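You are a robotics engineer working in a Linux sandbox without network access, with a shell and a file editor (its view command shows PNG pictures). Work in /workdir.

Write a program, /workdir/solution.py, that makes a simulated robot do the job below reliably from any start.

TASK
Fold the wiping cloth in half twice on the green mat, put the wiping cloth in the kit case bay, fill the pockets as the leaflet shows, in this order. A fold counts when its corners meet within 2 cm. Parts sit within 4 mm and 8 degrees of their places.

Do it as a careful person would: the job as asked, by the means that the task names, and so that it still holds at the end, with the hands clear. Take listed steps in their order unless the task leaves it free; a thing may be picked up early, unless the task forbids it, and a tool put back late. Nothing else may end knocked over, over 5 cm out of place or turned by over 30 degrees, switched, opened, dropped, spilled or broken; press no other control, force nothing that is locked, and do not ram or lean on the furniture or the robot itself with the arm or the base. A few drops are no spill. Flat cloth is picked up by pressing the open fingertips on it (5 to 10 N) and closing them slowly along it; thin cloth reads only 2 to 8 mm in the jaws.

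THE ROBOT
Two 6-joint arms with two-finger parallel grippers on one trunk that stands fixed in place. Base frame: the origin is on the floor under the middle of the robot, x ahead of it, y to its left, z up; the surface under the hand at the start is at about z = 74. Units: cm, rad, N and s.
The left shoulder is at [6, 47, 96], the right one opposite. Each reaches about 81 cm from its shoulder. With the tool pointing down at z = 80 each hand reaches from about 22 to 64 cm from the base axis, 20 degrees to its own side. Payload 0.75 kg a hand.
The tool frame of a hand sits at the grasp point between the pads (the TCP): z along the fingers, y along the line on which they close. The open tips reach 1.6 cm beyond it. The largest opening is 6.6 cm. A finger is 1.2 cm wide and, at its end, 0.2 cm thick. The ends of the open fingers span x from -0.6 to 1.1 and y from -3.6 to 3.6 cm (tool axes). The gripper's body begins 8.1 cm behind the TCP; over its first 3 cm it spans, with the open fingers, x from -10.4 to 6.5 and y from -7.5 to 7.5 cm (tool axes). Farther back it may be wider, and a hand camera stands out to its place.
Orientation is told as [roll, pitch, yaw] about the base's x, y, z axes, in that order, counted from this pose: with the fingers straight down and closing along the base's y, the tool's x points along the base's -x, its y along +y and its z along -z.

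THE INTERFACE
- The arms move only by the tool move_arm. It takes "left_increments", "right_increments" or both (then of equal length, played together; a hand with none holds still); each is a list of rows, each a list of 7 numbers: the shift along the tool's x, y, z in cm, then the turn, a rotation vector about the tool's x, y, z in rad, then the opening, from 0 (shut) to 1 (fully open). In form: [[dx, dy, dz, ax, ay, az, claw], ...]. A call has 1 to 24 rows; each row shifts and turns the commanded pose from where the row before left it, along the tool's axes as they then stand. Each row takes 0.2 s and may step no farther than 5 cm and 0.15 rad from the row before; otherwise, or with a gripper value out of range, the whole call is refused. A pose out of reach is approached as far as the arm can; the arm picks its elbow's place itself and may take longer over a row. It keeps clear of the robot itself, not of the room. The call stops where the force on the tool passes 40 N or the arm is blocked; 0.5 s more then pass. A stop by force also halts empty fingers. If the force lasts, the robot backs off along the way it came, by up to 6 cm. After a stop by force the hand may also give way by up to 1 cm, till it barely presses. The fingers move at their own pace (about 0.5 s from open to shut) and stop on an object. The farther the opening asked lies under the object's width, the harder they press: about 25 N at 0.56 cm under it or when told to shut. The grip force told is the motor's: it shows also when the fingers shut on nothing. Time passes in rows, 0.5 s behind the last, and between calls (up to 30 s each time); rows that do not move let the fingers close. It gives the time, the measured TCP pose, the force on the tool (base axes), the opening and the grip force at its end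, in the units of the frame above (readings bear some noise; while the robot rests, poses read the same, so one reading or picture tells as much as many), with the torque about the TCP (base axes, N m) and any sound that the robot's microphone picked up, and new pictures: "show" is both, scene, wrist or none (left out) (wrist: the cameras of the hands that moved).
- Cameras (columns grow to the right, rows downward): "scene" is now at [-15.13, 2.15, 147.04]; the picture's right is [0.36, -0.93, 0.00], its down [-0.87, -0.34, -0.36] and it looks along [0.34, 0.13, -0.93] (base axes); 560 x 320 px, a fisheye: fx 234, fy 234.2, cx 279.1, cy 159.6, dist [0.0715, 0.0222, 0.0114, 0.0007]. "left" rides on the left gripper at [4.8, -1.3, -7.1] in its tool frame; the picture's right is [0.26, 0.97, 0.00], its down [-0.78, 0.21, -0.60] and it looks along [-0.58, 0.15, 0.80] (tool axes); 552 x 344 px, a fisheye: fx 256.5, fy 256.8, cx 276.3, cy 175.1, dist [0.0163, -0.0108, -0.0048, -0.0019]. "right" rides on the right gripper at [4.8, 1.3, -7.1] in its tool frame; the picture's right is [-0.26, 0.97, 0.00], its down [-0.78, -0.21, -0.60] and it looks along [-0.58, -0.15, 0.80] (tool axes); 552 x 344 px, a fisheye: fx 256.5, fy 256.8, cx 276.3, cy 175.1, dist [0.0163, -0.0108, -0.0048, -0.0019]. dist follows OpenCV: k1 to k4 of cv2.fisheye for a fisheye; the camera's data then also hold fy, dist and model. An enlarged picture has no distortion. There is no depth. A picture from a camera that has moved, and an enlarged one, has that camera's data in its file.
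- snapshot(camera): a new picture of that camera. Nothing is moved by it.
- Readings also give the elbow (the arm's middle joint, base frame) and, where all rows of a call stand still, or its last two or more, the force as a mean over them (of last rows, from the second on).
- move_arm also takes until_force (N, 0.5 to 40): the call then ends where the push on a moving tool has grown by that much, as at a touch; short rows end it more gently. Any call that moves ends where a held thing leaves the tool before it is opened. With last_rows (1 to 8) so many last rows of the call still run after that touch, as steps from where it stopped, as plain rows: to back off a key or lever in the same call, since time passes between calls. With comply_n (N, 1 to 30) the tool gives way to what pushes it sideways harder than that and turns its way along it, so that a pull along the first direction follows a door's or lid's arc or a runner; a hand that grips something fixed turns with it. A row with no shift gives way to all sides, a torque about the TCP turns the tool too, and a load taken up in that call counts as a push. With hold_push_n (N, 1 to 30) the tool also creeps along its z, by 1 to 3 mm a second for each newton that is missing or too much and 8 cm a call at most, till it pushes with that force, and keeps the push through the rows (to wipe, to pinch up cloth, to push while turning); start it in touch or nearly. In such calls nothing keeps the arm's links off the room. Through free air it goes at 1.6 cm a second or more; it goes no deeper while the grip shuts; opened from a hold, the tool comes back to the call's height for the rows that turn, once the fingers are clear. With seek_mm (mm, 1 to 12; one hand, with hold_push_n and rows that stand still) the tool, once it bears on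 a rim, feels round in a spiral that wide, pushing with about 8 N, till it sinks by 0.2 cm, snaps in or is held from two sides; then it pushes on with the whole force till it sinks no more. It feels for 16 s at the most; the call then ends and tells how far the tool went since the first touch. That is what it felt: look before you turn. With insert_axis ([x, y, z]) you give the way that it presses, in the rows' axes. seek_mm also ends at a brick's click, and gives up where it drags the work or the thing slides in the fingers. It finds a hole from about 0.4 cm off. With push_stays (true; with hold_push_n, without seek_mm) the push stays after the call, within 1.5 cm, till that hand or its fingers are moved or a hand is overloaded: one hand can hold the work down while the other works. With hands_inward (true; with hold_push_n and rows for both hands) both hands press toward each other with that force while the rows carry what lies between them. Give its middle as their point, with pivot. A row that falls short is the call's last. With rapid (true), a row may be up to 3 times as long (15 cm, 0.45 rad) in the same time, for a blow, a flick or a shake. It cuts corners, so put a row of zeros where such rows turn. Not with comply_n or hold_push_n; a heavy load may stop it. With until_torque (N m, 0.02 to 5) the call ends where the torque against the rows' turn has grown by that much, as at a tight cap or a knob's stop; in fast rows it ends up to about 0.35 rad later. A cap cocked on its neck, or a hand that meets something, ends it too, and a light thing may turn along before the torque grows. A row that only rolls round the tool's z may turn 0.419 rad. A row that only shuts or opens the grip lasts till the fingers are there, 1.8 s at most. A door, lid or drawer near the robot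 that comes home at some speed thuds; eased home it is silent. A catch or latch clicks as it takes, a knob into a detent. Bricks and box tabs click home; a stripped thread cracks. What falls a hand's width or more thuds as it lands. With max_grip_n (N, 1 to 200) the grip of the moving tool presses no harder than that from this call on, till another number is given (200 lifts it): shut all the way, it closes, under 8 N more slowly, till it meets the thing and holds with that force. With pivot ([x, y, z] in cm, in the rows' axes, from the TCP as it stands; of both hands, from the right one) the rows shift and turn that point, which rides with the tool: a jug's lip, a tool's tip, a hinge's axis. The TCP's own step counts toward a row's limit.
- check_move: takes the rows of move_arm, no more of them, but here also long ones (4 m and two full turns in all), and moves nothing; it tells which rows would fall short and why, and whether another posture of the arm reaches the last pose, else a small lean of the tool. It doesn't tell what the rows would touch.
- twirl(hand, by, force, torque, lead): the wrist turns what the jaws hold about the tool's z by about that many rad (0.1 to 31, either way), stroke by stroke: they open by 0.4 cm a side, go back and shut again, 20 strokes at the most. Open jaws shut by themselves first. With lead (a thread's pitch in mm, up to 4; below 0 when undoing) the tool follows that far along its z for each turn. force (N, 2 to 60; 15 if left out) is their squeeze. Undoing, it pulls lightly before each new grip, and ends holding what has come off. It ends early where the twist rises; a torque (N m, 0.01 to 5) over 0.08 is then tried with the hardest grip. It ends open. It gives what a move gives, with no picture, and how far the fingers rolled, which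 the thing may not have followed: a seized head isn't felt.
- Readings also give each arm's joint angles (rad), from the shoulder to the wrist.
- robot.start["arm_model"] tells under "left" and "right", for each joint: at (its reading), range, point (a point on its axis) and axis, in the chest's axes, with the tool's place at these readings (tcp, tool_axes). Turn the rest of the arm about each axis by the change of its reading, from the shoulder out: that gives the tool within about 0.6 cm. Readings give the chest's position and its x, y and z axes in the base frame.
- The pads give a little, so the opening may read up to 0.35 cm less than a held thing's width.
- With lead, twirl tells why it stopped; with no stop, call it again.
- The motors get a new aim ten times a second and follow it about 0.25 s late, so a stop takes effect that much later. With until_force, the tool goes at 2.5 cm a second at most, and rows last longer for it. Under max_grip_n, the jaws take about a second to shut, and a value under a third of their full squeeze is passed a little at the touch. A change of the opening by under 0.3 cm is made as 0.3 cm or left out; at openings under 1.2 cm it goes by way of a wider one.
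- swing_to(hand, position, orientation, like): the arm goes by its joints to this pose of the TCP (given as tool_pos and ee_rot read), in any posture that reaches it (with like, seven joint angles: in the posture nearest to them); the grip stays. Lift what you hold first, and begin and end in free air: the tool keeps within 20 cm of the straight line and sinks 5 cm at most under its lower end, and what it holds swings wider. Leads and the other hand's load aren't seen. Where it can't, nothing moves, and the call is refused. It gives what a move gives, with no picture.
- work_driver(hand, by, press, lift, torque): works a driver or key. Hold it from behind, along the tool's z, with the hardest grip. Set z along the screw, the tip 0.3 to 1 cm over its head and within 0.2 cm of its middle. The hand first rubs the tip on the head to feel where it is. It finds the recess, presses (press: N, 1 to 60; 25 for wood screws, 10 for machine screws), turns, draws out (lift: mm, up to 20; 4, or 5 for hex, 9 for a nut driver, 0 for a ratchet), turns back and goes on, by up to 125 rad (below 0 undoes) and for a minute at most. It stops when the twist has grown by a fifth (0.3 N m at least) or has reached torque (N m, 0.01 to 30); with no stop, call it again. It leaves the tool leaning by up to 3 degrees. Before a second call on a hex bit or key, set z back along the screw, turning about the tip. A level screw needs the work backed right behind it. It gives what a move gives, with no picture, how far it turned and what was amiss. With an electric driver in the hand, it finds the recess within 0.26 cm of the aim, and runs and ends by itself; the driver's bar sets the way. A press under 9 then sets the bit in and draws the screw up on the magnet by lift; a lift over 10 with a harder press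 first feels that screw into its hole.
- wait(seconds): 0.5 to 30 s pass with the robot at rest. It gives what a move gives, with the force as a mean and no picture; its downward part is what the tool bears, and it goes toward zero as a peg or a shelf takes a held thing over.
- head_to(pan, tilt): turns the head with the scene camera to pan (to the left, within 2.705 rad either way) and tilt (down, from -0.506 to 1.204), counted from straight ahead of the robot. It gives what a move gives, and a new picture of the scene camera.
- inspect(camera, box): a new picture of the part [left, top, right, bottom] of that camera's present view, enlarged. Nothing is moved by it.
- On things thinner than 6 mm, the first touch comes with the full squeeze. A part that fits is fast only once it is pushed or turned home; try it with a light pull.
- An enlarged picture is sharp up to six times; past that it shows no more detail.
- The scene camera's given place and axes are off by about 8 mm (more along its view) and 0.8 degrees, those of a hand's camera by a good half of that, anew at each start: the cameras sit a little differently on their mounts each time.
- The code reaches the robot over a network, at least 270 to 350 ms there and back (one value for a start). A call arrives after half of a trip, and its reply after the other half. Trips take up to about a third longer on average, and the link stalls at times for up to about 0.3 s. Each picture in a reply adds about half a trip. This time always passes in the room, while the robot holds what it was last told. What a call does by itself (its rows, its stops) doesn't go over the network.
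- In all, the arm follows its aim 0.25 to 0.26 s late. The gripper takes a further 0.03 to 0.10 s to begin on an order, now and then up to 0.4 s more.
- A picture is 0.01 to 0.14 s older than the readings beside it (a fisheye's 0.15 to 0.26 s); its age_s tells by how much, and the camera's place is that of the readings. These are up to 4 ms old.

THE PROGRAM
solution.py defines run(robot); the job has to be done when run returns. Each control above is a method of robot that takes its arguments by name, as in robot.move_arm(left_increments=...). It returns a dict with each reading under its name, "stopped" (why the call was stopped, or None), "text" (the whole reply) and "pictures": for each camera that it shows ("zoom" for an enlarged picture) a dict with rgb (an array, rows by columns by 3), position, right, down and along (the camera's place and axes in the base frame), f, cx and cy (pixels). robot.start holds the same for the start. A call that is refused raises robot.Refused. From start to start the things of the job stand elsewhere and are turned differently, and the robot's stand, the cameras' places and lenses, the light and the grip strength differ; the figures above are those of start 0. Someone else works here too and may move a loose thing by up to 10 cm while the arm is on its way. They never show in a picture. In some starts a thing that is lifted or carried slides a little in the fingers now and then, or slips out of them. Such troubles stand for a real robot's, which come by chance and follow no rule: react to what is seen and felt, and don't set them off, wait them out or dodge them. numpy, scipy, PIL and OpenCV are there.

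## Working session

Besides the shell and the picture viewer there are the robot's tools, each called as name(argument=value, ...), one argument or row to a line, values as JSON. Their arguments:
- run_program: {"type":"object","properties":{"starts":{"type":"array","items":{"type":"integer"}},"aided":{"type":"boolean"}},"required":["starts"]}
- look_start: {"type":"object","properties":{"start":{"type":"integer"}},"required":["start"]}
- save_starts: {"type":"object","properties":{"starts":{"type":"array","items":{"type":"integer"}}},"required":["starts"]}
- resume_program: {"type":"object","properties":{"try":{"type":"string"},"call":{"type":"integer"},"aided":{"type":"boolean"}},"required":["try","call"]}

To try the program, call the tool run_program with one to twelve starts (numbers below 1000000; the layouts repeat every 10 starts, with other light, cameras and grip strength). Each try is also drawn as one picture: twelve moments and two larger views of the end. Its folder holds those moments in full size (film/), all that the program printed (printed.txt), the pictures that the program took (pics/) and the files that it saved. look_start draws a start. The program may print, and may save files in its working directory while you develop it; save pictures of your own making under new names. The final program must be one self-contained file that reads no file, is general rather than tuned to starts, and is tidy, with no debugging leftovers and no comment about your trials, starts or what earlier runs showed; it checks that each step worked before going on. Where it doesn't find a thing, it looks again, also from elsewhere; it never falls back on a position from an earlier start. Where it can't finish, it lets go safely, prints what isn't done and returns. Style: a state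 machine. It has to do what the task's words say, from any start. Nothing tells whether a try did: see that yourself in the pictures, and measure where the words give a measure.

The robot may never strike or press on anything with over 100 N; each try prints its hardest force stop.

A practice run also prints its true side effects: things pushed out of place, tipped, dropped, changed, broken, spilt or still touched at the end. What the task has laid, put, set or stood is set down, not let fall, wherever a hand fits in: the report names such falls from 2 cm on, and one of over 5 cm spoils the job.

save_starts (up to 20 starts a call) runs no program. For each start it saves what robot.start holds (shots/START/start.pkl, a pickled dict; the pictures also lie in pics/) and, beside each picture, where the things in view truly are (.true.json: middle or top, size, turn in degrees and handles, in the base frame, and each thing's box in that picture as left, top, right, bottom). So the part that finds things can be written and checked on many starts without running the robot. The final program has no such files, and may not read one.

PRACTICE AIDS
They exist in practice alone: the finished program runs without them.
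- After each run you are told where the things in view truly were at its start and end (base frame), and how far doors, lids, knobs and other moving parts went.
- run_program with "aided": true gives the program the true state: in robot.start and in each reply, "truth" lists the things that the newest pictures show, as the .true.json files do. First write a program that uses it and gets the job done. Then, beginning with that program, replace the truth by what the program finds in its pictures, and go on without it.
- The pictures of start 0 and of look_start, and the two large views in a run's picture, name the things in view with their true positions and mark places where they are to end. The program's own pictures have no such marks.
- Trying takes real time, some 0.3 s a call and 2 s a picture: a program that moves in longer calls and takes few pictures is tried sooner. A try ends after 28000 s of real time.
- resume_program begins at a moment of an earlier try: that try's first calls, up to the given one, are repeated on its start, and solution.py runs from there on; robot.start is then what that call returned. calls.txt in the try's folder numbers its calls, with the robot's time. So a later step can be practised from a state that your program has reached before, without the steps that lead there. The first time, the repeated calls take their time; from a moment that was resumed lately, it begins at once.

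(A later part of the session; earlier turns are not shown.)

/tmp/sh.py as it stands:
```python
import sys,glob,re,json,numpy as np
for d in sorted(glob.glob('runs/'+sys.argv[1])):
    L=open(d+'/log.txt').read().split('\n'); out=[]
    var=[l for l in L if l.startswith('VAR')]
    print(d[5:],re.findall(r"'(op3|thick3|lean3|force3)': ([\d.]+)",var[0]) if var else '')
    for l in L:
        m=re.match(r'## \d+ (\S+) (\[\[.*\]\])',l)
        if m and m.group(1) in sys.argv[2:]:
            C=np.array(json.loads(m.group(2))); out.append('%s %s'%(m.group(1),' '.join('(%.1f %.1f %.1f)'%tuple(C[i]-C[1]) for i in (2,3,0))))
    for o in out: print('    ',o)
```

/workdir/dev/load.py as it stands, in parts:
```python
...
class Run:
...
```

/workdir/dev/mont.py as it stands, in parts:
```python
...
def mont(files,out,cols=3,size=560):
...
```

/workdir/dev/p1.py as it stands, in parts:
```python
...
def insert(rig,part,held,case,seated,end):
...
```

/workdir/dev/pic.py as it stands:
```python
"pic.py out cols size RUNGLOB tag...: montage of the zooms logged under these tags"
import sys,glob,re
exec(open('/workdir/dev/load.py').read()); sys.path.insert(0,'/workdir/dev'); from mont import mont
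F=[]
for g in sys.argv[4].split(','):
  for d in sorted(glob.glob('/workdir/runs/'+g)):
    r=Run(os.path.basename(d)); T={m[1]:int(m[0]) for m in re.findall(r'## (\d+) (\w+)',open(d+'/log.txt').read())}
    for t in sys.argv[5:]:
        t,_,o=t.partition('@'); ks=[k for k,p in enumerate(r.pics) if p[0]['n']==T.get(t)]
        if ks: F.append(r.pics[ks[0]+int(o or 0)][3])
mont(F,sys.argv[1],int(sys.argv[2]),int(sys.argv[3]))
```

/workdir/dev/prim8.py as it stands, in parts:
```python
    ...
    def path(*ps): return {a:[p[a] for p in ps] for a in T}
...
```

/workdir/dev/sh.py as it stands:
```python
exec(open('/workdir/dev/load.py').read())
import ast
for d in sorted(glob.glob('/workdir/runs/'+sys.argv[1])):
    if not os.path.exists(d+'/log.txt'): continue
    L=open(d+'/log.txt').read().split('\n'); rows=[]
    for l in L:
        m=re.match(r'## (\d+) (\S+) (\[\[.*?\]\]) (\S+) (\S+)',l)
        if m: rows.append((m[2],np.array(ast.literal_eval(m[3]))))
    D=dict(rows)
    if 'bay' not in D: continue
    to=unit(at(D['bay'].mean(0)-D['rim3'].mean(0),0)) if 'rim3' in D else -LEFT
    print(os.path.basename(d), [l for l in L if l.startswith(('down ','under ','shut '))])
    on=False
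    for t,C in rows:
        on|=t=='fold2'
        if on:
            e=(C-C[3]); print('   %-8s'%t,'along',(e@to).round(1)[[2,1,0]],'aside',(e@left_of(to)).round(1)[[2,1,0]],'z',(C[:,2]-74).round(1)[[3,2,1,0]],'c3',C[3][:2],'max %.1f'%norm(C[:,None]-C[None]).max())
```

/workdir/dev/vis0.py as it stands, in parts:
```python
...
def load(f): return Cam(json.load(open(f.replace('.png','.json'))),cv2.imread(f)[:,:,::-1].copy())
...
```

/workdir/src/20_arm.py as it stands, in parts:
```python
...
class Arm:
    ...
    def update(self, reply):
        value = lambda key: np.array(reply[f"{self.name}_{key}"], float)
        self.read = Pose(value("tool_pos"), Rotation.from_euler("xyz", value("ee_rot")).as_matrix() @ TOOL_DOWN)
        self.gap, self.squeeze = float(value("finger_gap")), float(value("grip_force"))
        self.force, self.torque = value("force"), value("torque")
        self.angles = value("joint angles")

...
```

View /workdir/view/a.png

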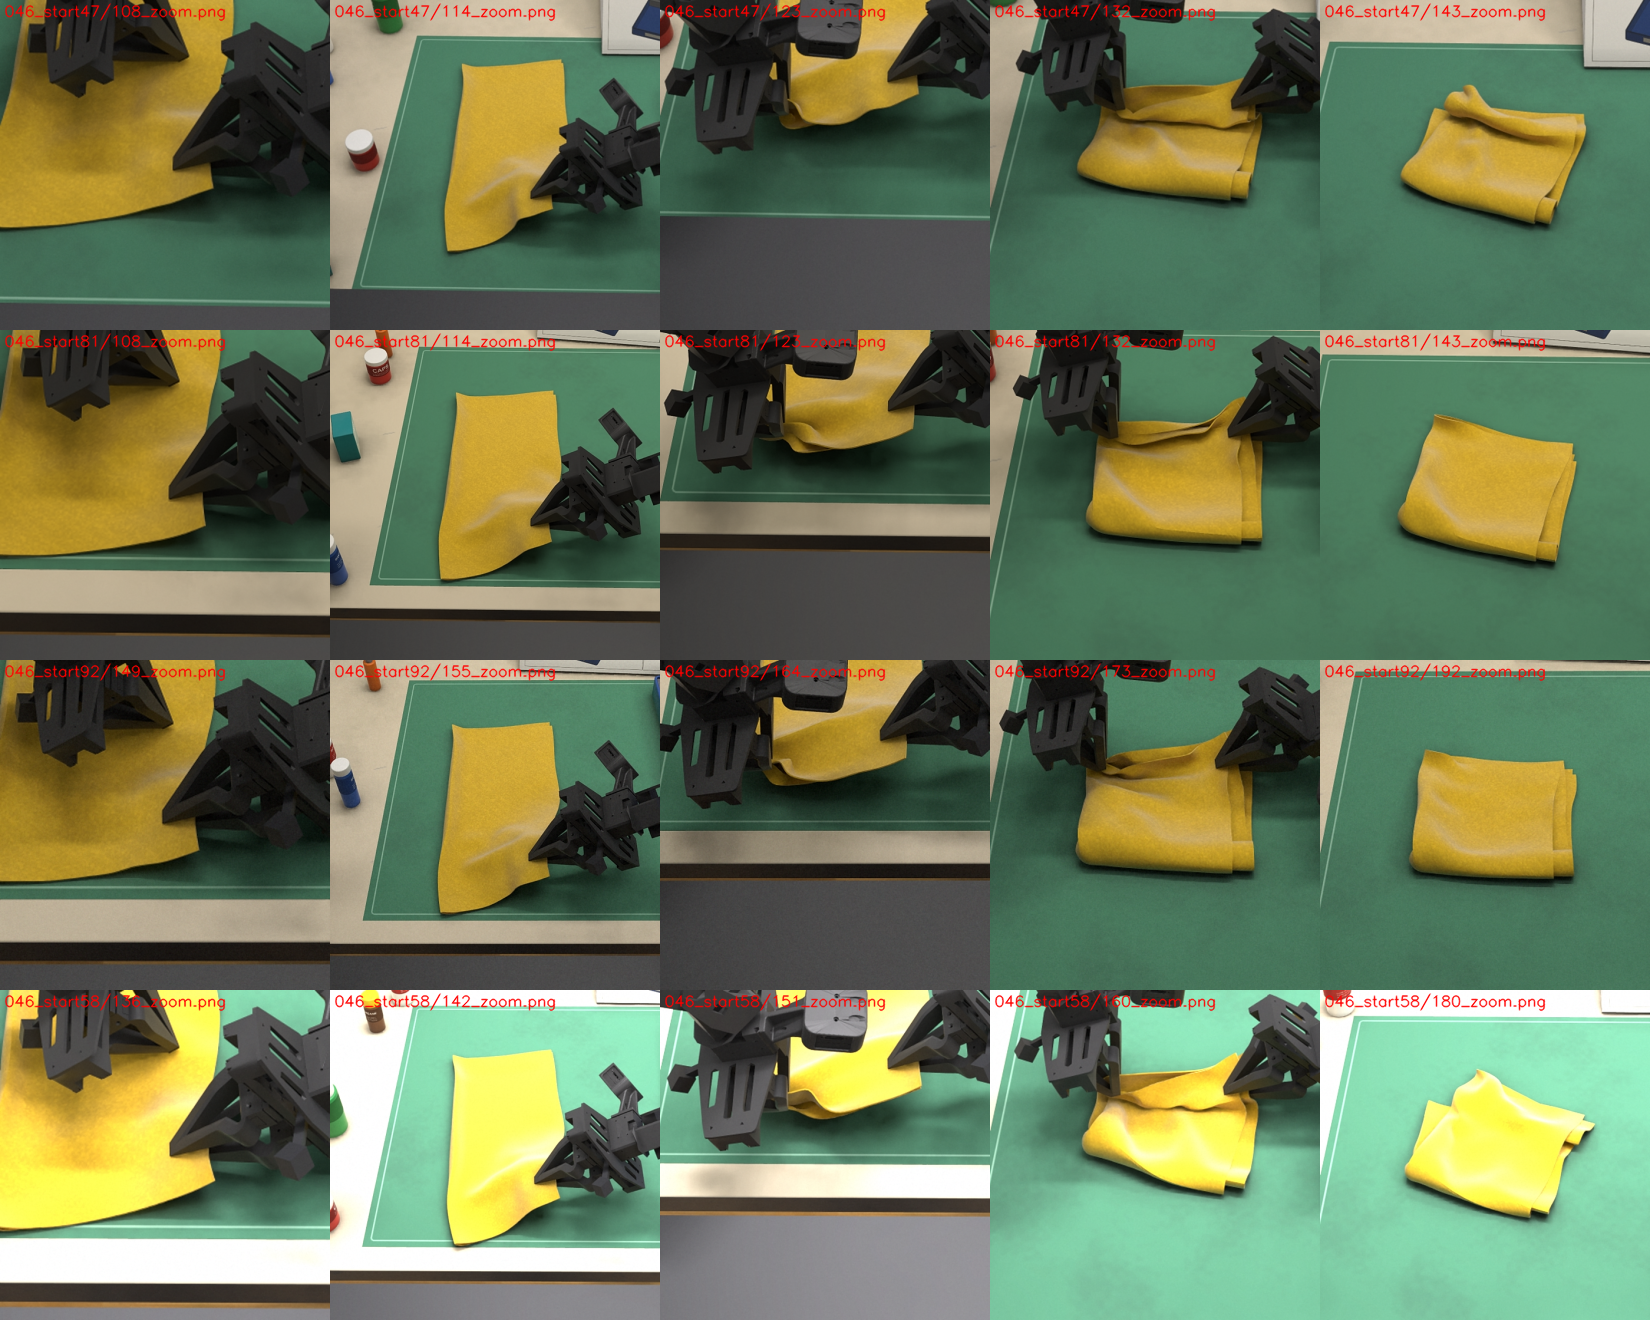

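View /workdir/view/b.png

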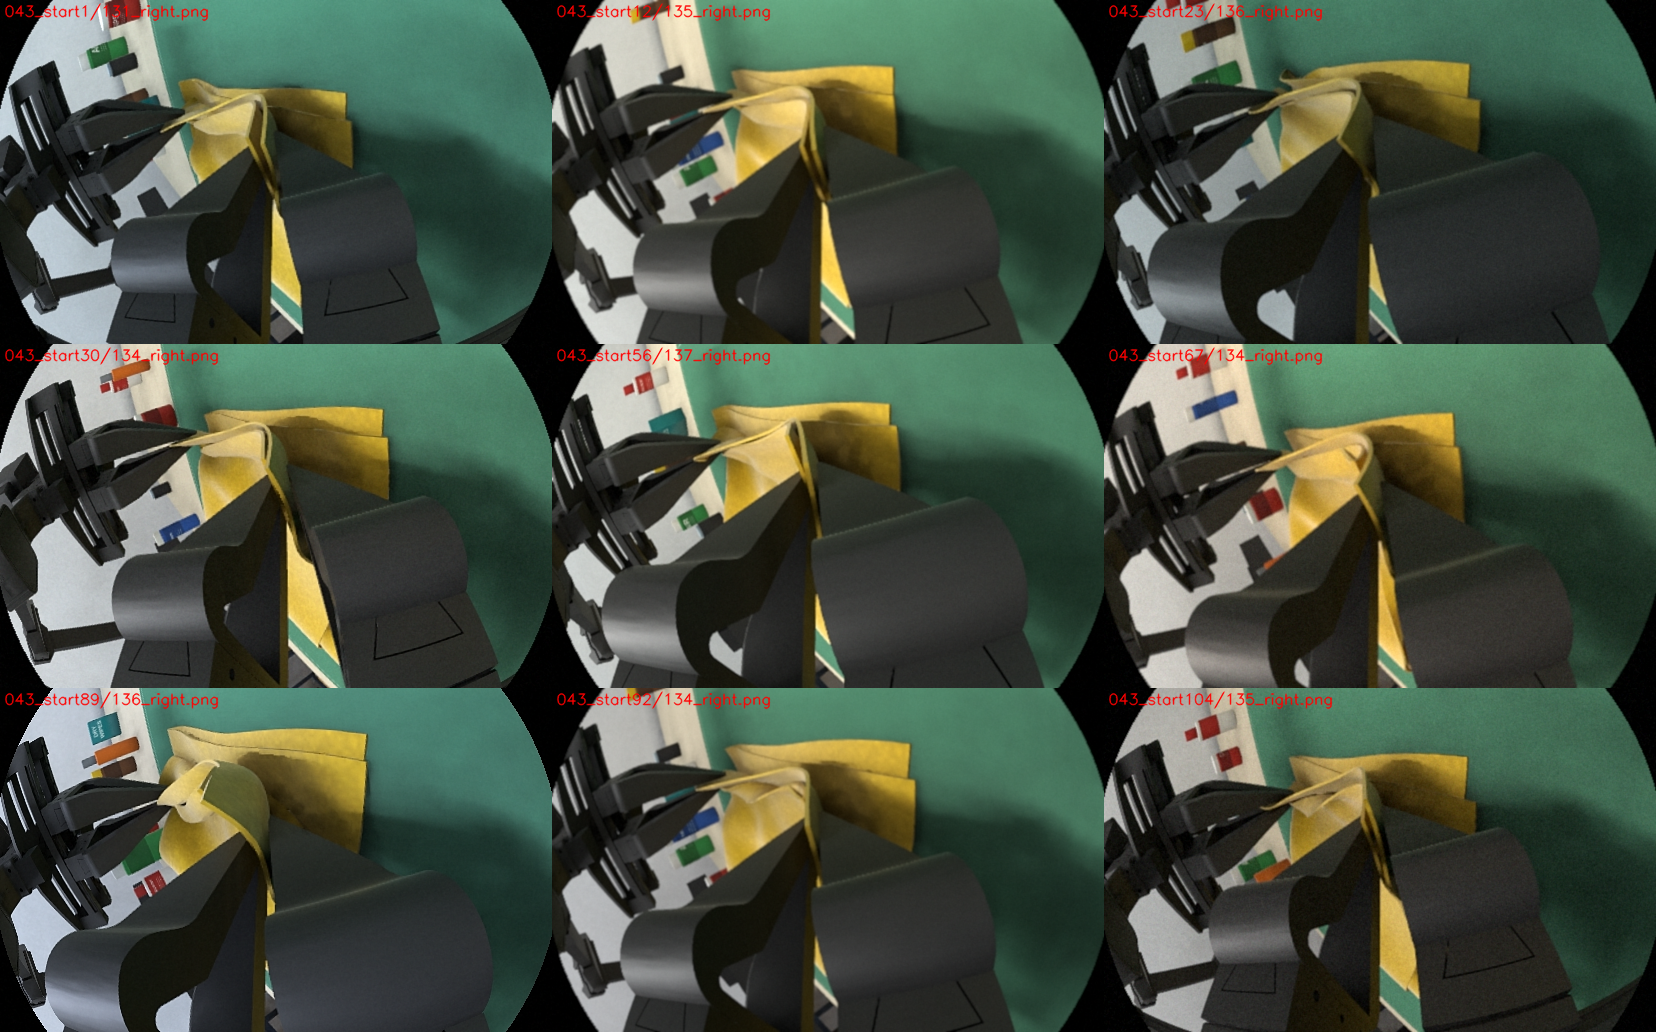

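```bash
cd /workdir; cat > dev/picall.py <<'E'
"picall.py out cols size RUNGLOB regex max: montage of the zooms logged under all tags that match"
import sys,glob,re
exec(open('/workdir/dev/load.py').read()); sys.path.insert(0,'/workdir/dev'); from mont import mont
F=[]
for g in sys.argv[4].split(','):
  for d in sorted(glob.glob('/workdir/runs/'+g)):
    r=Run(os.path.basename(d)); N=[int(m[0]) for m in re.findall(r'## (\d+) (\w+)',open(d+'/log.txt').read()) if re.fullmatch(sys.argv[5],m[1])]
    for n in N[:int(sys.argv[6])]:
        F+=[p[3] for p in r.pics if p[0]['n']==n][:1]
mont(F,sys.argv[1],int(sys.argv[2]),int(sys.argv[3]))
E
python3 dev/picall.py view/a.png 6 270 '046_start110,046_start70,046_start92,046_start23' 'mouth[02]' 3; for s in 70 92 23 4 15 36; do grep -E "^## .* (mouth|turned)" runs/046_start$s/log.txt | cut -c1-112 | head -5; done; grep -h MOUTH runs/043_*/log.txt | tr -d '\n' | sed 's/MOUTH//g'
```

```text
## 57 turned [[60.0, 5.5, 74.1], [28.4, 4.9, 74.1], [27.4, 4.5, 74.1], [58.9, 5.3, 74.3]] 0.52 75.6 pairs [ 1.1 
## 70 mouth0 [[61.0, 5.7, 74.1], [31.0, 4.7, 74.1], [29.9, 4.3, 74.3], [59.9, 5.5, 74.3]] 0.5 75.9 pairs [ 1.1  
## 72 mouth1 [[61.6, 5.9, 74.1], [31.6, 4.7, 74.1], [30.5, 4.3, 74.3], [60.5, 5.7, 74.3]] 0.51 75.9 pairs [ 1.1 
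## 74 mouth2 [[61.9, 6.0, 74.1], [32.3, 4.7, 74.1], [31.3, 4.3, 74.2], [60.8, 5.8, 74.3]] 0.5 76.6 pairs [ 1.1  
## 93 mouth0 [[62.0, 5.8, 74.1], [34.8, 5.1, 74.1], [33.8, 4.6, 74.1], [60.9, 5.7, 74.3]] 0.48 77.1 pairs [ 1.1 
## 57 turned [[60.0, -1.2, 74.1], [28.1, -1.6, 74.1], [27.3, -1.7, 74.1], [59.1, -1.6, 74.3]] 0.51 75.6 pairs [ 
## 70 mouth0 [[60.9, -1.1, 74.1], [30.3, -1.5, 74.1], [29.5, -1.6, 74.2], [60.0, -1.4, 74.3]] 0.51 75.6 pairs [ 
## 72 mouth1 [[61.4, -1.0, 74.1], [30.9, -1.5, 74.1], [30.0, -1.6, 74.2], [60.5, -1.4, 74.3]] 0.51 75.6 pairs [ 
## 74 mouth2 [[62.0, -0.9, 74.1], [31.5, -1.5, 74.1], [30.7, -1.6, 74.3], [61.1, -1.3, 74.3]] 0.5 75.6 pairs [ 1
## 104 mouth0 [[60.8, -1.6, 74.1], [31.1, -2.4, 74.1], [30.2, -2.5, 74.2], [59.9, -2.0, 74.3]] 0.51 76.6 pairs [
## 57 turned [[60.2, -0.6, 74.1], [28.7, -2.3, 74.1], [28.1, -2.6, 74.2], [59.4, -0.9, 74.3]] 0.51 75.6 pairs [ 
## 70 mouth0 [[61.8, 0.0, 74.1], [31.5, -2.5, 74.1], [30.8, -2.8, 74.4], [61.0, -0.3, 74.3]] 0.5 75.6 pairs [ 0.
## 72 mouth1 [[62.4, 0.2, 74.1], [32.1, -2.5, 74.1], [31.5, -2.8, 74.4], [61.6, -0.1, 74.3]] 0.5 75.6 pairs [ 0.
## 74 mouth2 [[63.0, 0.4, 74.1], [32.7, -2.5, 74.1], [32.1, -2.9, 74.4], [62.2, 0.1, 74.3]] 0.5 75.6 pairs [ 0.9
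## 104 mouth0 [[62.0, -0.7, 74.1], [32.2, -2.4, 74.1], [31.6, -2.7, 74.2], [61.2, -1.1, 74.3]] 0.5 75.8 pairs [ 
## 57 turned [[58.7, -3.0, 74.1], [27.1, -0.4, 74.1], [26.9, -2.1, 74.1], [58.6, -3.4, 74.1]] 0.54 75.7 pairs [ 
## 70 mouth0 [[58.7, -3.0, 74.1], [30.5, -0.9, 74.1], [30.3, -2.5, 74.1], [58.6, -3.4, 74.1]] 0.51 77.5 pairs [ 
## 57 turned [[59.8, -0.7, 74.1], [28.1, -1.2, 74.1], [27.5, -1.6, 74.2], [59.1, -1.1, 74.2]] 0.52 75.6 pairs [ 
## 70 mouth0 [[60.1, -0.7, 74.1], [30.8, -1.4, 74.1], [30.2, -1.7, 74.4], [59.3, -1.1, 74.2]] 0.49 76.4 pairs [ 
## 57 turned [[59.2, -1.9, 74.1], [27.8, -1.0, 74.1], [27.1, -1.7, 74.3], [58.4, -2.3, 74.2]] 0.53 75.6 pairs [ 
## 70 mouth0 [[59.4, -1.8, 74.1], [31.0, -1.4, 74.1], [30.4, -2.2, 74.2], [58.5, -2.3, 74.2]] 0.5 77.4 pairs [ 1
 [1.1 3.3 1.4] [1.8 3.  1.5] [1.  2.1 0. ] [1.6 2.7 0.4] [2.2 3.3 0.9] [1.  1.9 0.6] [1.6 2.6 1.1] [2.2 2.8 1.7] [2.8 2.7 1.5] [1.1 2.  0. ] [1.7 2.9 0.7] [2.3 2.9 0.9] [1.1 4.4 0.9] [1.7 3.3 1.9] [2.4 3.3 1.7] [3.  3.3 1.7] [1.2 2.2 0.1] [1.9 4.1 1.3] [1.1 2.5 0.3] [1.7 1.6 0.4] [2.3 1.2 0.4] [1.2 5.2 0.1] [1.9 3.7 1.6] [2.5 3.7 1.6] [3.1 3.7 2. ] [ 1.2  6.2 -0.1] [ 1.8  6.2 -0.1] [1.3 2.6 1.2] [1.9 2.9 2.1] [2.4 2.8 1.7] [1.3 3.1 0.2] [1.8 2.6 1.1] [2.5 2.9 1.4] [3.1 2.8 1.2] [ 1.1  3.3 -0.1] [ 1.7  1.6 -0.1]
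```

View /workdir/view/a.png

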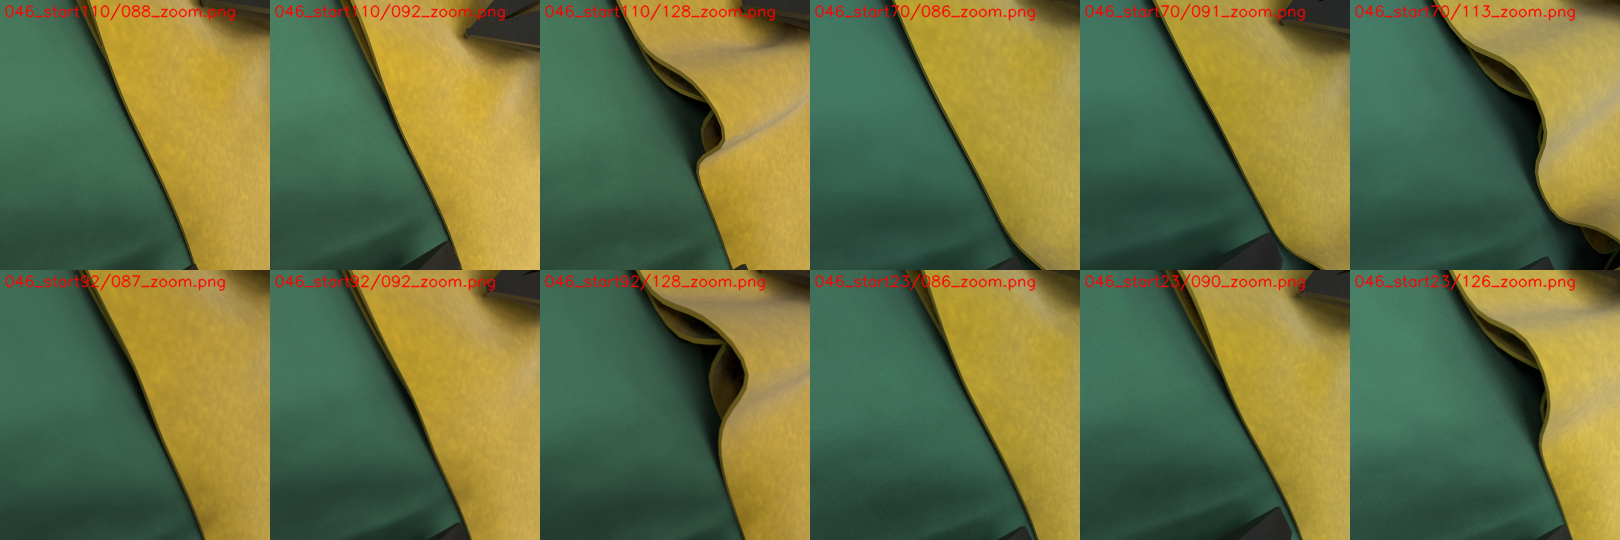

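```bash
cd /workdir; cat > /tmp/a.py <<'E'
exec(open('/workdir/dev/load.py').read())
for nm in ('046_start58','043_start78','046_start4','046_start15'):
    r=Run(nm); L=open(r.d+'log.txt').read()
    st=[e['n'] for e in r.log if e['r'].get('stopped')]
    n=st[0] if st else int(re.findall(r'## (\d+) under',L)[0])-1
    print(nm,st,[l for l in L.split('\n') if l.startswith('MOUTH')][:3])
    for e in r.log[n-6:n+1]:
        if 'left_tool_pos' not in e['r']: continue
        for a in r.rig.arms: a.update(e['r'])
        print(' ',e['n'],len(e['kw'].get('right_increments',[])),'R',r.rig.right.tip,r.rig.right.force,'L',r.rig.left.tip,r.rig.left.force,e['r'].get('stopped'))
E
python3 /tmp/a.py; grep -i -E "force|stop" runs/046_start58/printed.txt | head
```

```text
046_start58 [75] ['MOUTH [2.9 2.7 1.4]', 'MOUTH [3.1 2.4 1.4]']
  71 6 R [36.23 -3.75 76.15] [ 4.7  2.2 -2. ] L [33.12  1.35 75.01] [-2.9  2.   6.5] None
  72 3 R [35.65 -3.51 76.55] [ 4.3  2.3 -4.6] L [33.15  1.32 75.02] [-1.9  1.5  7.7] None
  73 3 R [35.91 -3.48 76.71] [ 1.6  1.4 -2.3] L [33.18  1.32 75.02] [-2.5  1.6  7. ] None
  74 5 R [36.13 -3.4  76.67] [-1.5 -1.8  3. ] L [33.18  1.3  75.01] [-2.4  2.1  6.2] None
  75 10 R [36.77 -0.52 76.18] [-0.5  1.6  0.9] L [33.19  1.3  75.01] [-0.6 -0.2  3.2] stopped in row 8 (right hand): the force on the tool passed its limit at 40 N (the readings are from after the stop); the commanded pose is now the measured one
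  76 0 R [36.76 -0.53 76.19] [0.  1.  0.7] L [32.54  4.83 88.33] [-0.9 -0.1 -3.8] None
043_start78 [72] ['MOUTH [1.3 2.6 1.2]', 'MOUTH [1.9 2.9 2.1]', 'MOUTH [2.4 2.8 1.7]']
  67 3 R [35.16 -3.92 76.34] [ 3.4  2.4 -4.4] L [32.98 -0.37 75.03] [-3.2  2.3  6. ] None
  68 3 R [35.38 -4.02 76.34] [-0.7 -0.4 -2. ] L [32.98 -0.39 75.03] [-3.4  2.   6.5] None
  69 5 R [35.83 -3.86 76.63] [-2.5 -2.3  2.3] L [33.   -0.39 75.02] [-2.7  3.   7. ] None
  72 10 R [36.6  -1.51 76.32] [0.6 0.5 1.1] L [33.02 -0.38 75.02] [-1.5  0.3  4.6] stopped in row 7 (right hand): the force on the tool passed its limit at 40 N (the readings are from after the stop); the commanded pose is now the measured one
046_start4 [] ['MOUTH [3.  2.1 2.1]']
  71 6 R [33.98 -2.52 76.14] [ 3.8  2.1 -2.3] L [32.14  2.4  75.09] [-3.4  3.7  5.5] None
  72 3 R [33.83 -2.43 76.57] [ 2.7  3.2 -3.8] L [32.23  2.4  75.09] [-4.2  3.4  5.5] None
  73 2 R [34.02 -2.35 76.7 ] [ 2.6  1.9 -2.6] L [32.26  2.38 75.09] [-3.3  2.6  6.3] None
  74 5 R [34.11 -2.24 76.67] [-0.6 -1.3  2.7] L [32.29  2.36 75.08] [-3.2  1.3  6.8] None
  75 10 R [34.66  2.52 76.31] [ -3.7 -10.8   5.6] L [32.75  2.71 75.05] [-0.5  6.1  9.5] None
046_start15 [] ['MOUTH [2.8 2.9 1.3]']
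  71 6 R [35.83 -2.19 76.15] [ 4.3  1.8 -2.1] L [32.91  3.1  75.06] [-3.7  3.7  7.5] None
  72 3 R [35.28 -1.74 76.5 ] [ 4.1  2.3 -3.5] L [32.96  3.08 75.07] [-2.7  2.9  5.9] None
  73 3 R [35.5  -1.87 76.55] [-1.  -0.2 -1.6] L [32.98  3.03 75.07] [-2.4  1.1  6.3] None
  74 5 R [35.86 -1.58 76.62] [-2.7 -2.3  2.2] L [33.01  3.02 75.07] [-1.9  1.5  5.9] None
  75 10 R [36.1   3.38 76.2 ] [-2.7 -4.1  4.3] L [33.04  3.01 75.07] [-2.2  1.2  6.3] None
fold_second: stopped in row 8 (right hand): the force on the tool passed its limit at 40 N (the readings are from after the stop); the commanded pose is now the measured one
```

```bash
cd /workdir; python3 dev/sh.py '046_start101' | cut -c1-150; python3 dev/sh.py '046_start15' | cut -c1-150 | head -12;  python3 dev/sh.py '046_start4' | cut -c1-150 | tail -8; grep -h MISS3 runs/046_*/log.txt | sed 's/.*seen/seen/'; python3 dev/pic.py view/a.png 6 270 '046_start101,046_start15,046_start4' under3 shut3 lift3 half3 in3 bay; grep -n -A22 "^class Case" src/50_parts.py | cut -c1-140; grep -n -A16 "def bay" src/50_parts.py
```

```text
046_start101 []
   fold2    along [ 0.1 -0.3 -0.1] aside [1.4 0.7 0.8] z [0.2 0.6 0.7 0.1] c3 [54.5 -7.5] max 1.4
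   twisted  along [-1.3 -0.6 -0.7] aside [ 0.3 -0.2 -0. ] z [0.2 0.6 0.7 0.1] c3 [56.1  7.5] max 1.4
   under3   along [-1.3 -0.6 -0.7] aside [ 0.3 -0.2 -0. ] z [0.2 0.6 0.7 0.1] c3 [56.1  7.5] max 1.4
   shut3    along [-1.3 -0.5 -0.7] aside [ 0.3 -0.1 -0.1] z [0.2 0.6 0.6 0.1] c3 [56.1  7.5] max 1.4
   lift3    along [-1.2  0.  -0.7] aside [ 0.5  0.  -0. ] z [0.2 0.6 0.7 0.1] c3 [55.7  7. ] max 1.3
   rim3     along [-1.2  0.1 -0.8] aside [ 0.5  0.1 -0. ] z [0.2 0.3 0.5 0.1] c3 [ 55.9 -15.8] max 1.3
   half3    along [-0.9  0.6 -0.3] aside [ 0.2 -0.1  0. ] z [3.8 3.9 4.7 2.8] c3 [ 54.  -23.6] max 2.1
   in3      along [-0.8  0.6 -0.5] aside [ 0.3 -0.1  0.3] z [0.7 1.  1.1 0.5] c3 [ 50.1 -34.7] max 1.4
   bay      along [-0.8  0.6 -0.5] aside [ 0.3 -0.1  0.2] z [0.7 0.9 1.1 0.5] c3 [ 50.2 -34.6] max 1.5
046_start15 []
   fold2    along [-0.2 -0.7 -0.6] aside [1.3 0.7 0.9] z [0.1 0.3 0.6 0.1] c3 [54.4 -2.3] max 1.3
   twisted  along [0.5 0.1 0.8] aside [-1.2 -0.1 -0.7] z [0.1 0.2 0.7 0.1] c3 [33.5 11.5] max 1.3
   under3   along [0.5 0.1 0.8] aside [-1.1  0.  -0.7] z [0.1 0.3 0.7 0.1] c3 [33.5 11.5] max 1.2
   shut3    along [0.5 0.1 0.8] aside [-1.1  0.  -0.7] z [0.1 0.3 0.7 0.1] c3 [33.5 11.5] max 1.2
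   lift3    along [0.6 0.2 0.8] aside [-1.2  0.  -0.7] z [0.1 0.3 0.7 0.1] c3 [33.6  9.6] max 1.4
   rim3     along [0.4 0.  0.7] aside [-1.2  0.4 -0.8] z [0.1 0.3 0.5 0.1] c3 [36.9 -9.8] max 1.7
   half3    along [0.6 0.  0.7] aside [-1.5  0.5 -0.8] z [0.5 0.7 1.  0.5] c3 [ 38.5 -21.6] max 2.1
   in3      along [0.7 0.  0.8] aside [-1.4  0.4 -0.7] z [0.5 0.7 1.  0.5] c3 [ 37.5 -27.4] max 2.0
   bay      along [0.7 0.  0.9] aside [-1.5  0.3 -0.8] z [0.5 0.7 1.  0.5] c3 [ 37.  -28.9] max 2.0
   twisted  along [0.7 0.  0.9] aside [-1.5  0.3 -0.8] z [0.5 0.7 1.  0.5] c3 [ 37.  -28.9] max 2.0
   twisted  along [0.7 0.  0.9] aside [-1.5  0.3 -0.8] z [0.5 0.7 1.  0.5] c3 [ 37.  -28.9] max 2.0
   twisted  along [0.2 1.6 0.5] aside [-0.7  0.4 -0.1] z [0.1 0.5 0.8 0.1] c3 [29.7 11.4] max 1.8
   under3   along [0.3 1.6 0.6] aside [-0.7  0.5 -0.1] z [0.1 0.5 0.8 0.1] c3 [29.9 11.2] max 1.8
   shut3    along [0.2 1.5 0.5] aside [-0.7  0.6 -0.1] z [0.1 0.5 0.8 0.1] c3 [30.  11.2] max 1.8
   lift3    along [0.2 1.5 0.5] aside [-0.7  0.7 -0.1] z [0.1 0.6 0.8 0.1] c3 [30.3  9.6] max 1.9
   rim3     along [0.  1.2 0.7] aside [-0.8  0.7 -0.4] z [0.1 0.3 0.8 0.1] c3 [ 35.7 -10.4] max 2.0
   half3    along [-0.2  0.7  0.9] aside [-0.8  0.9 -0.4] z [2.6 3.2 4.2 2.5] c3 [ 36.7 -19.5] max 2.2
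   in3      along [-0.1  0.9  1. ] aside [-0.7  1.2 -0.6] z [0.5 0.9 1.2 0.5] c3 [ 37.2 -30.4] max 2.2
   bay      along [-0.1  0.9  1. ] aside [-0.7  1.2 -0.6] z [0.5 0.9 1.2 0.5] c3 [ 37.2 -30.3] max 2.2
seen [3.41 0.13 0.  ] 16.4 15.9 case [ 0.   -0.01  0.  ]
seen [ 3.82 -0.17  0.  ] 17.5 16.8 case [-0.47 -1.67  0.  ]
seen [2.7  0.14 0.  ] 16.8 16.5 case [-0.06 -0.08  0.  ]
seen [-0.76  0.75  0.  ] 21.6 18.4 case [-0.02 -0.03  0.  ]
seen [3.22 0.12 0.  ] 17.9 17.1 case [0. 0. 0.]
seen [ 3.4  -0.01  0.  ] 17.2 17.1 case [-0.  0.  0.]
seen [ 2.67 -0.33  0.  ] 17.0 16.4 case [-0.02 -0.04  0.  ]
seen [1.03 0.38 0.  ] 20.2 16.9 case [-0.  0.  0.]
seen [2.41 0.34 0.  ] 17.4 16.0 case [ 0.   -0.01  0.  ]
seen [ 1.57 -0.05  0.  ] 17.9 15.4 case [0.   0.02 0.  ]
274:class Case:
275-    """The kit case. Its frame has the origin under its middle and y toward the foam."""
276-
277-    WIDTH, LENGTH, RIM, WALL, FOAM, FOAM_EDGE, DEPTH, PLAY = 25.6, 32.4, 4.0, 0.5, 3.6, 4.1, 2.4, 0.1
278-    BAY_CENTRE, BAY_SIDES = np.array([0.0, -5.9, 0.0]), np.array([24.4, 19.4, 0.0])
279-
280-    def __init__(self, parts):
281-        self.parts, self.empty = parts, list(parts)
282-        self.pose = self.home = None
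283-
284-    def seat(self, part):
285-        """The pose of the part in its pocket."""
286-        return composed(self.pose, Pose(part.pocket + UP * (self.FOAM - self.DEPTH), np.eye(3)))
287-
288-    def contents(self):
289-        return [(part, self.seat(part)) for part in self.parts if part not in self.empty]
290-
291-    def bay(self):
292-        """The bay's middle, the way into it from the mat, and how far its edge and the case's wall lie before it."""
293-        entry = max((*self.pose.R.T[:2], *-self.pose.R.T[:2]), key=lambda axis: axis @ -LEFT)
294-        centre, entry = at(placed(self.BAY_CENTRE, self.pose), 0), toward(heading(entry))
295-        return Bay(centre, entry, abs(entry @ self.pose.R) @ self.BAY_SIDES / 2,
296-                   ((centre - self.corners(0)) @ entry).max())
291:    def bay(self):
292-        """The bay's middle, the way into it from the mat, and how far its edge and the case's wall lie before it."""
293-        entry = max((*self.pose.R.T[:2], *-self.pose.R.T[:2]), key=lambda axis: axis @ -LEFT)
294-        centre, entry = at(placed(self.BAY_CENTRE, self.pose), 0), toward(heading(entry))
295-        return Bay(centre, entry, abs(entry @ self.pose.R) @ self.BAY_SIDES / 2,
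296-                   ((centre - self.corners(0)) @ entry).max())
297-
298-    def mouth(self, part):
299-        """The middle of the part's pocket at the top of the foam."""
300-        return placed(part.pocket + UP * self.FOAM, self.pose)
301-
302-    def corners(self, z):
303-        return placed(rectangle(UP * z, 0, self.WIDTH, self.LENGTH), self.pose)
304-
305-    def outline(self):
306-        """The mouths of the empty pockets and the foam's edge, as points and tangents in the case's frame."""
307-        points = [part.pocket + part.section * part.layers[0][1] + part.normals * self.PLAY for part in self.empty]
```

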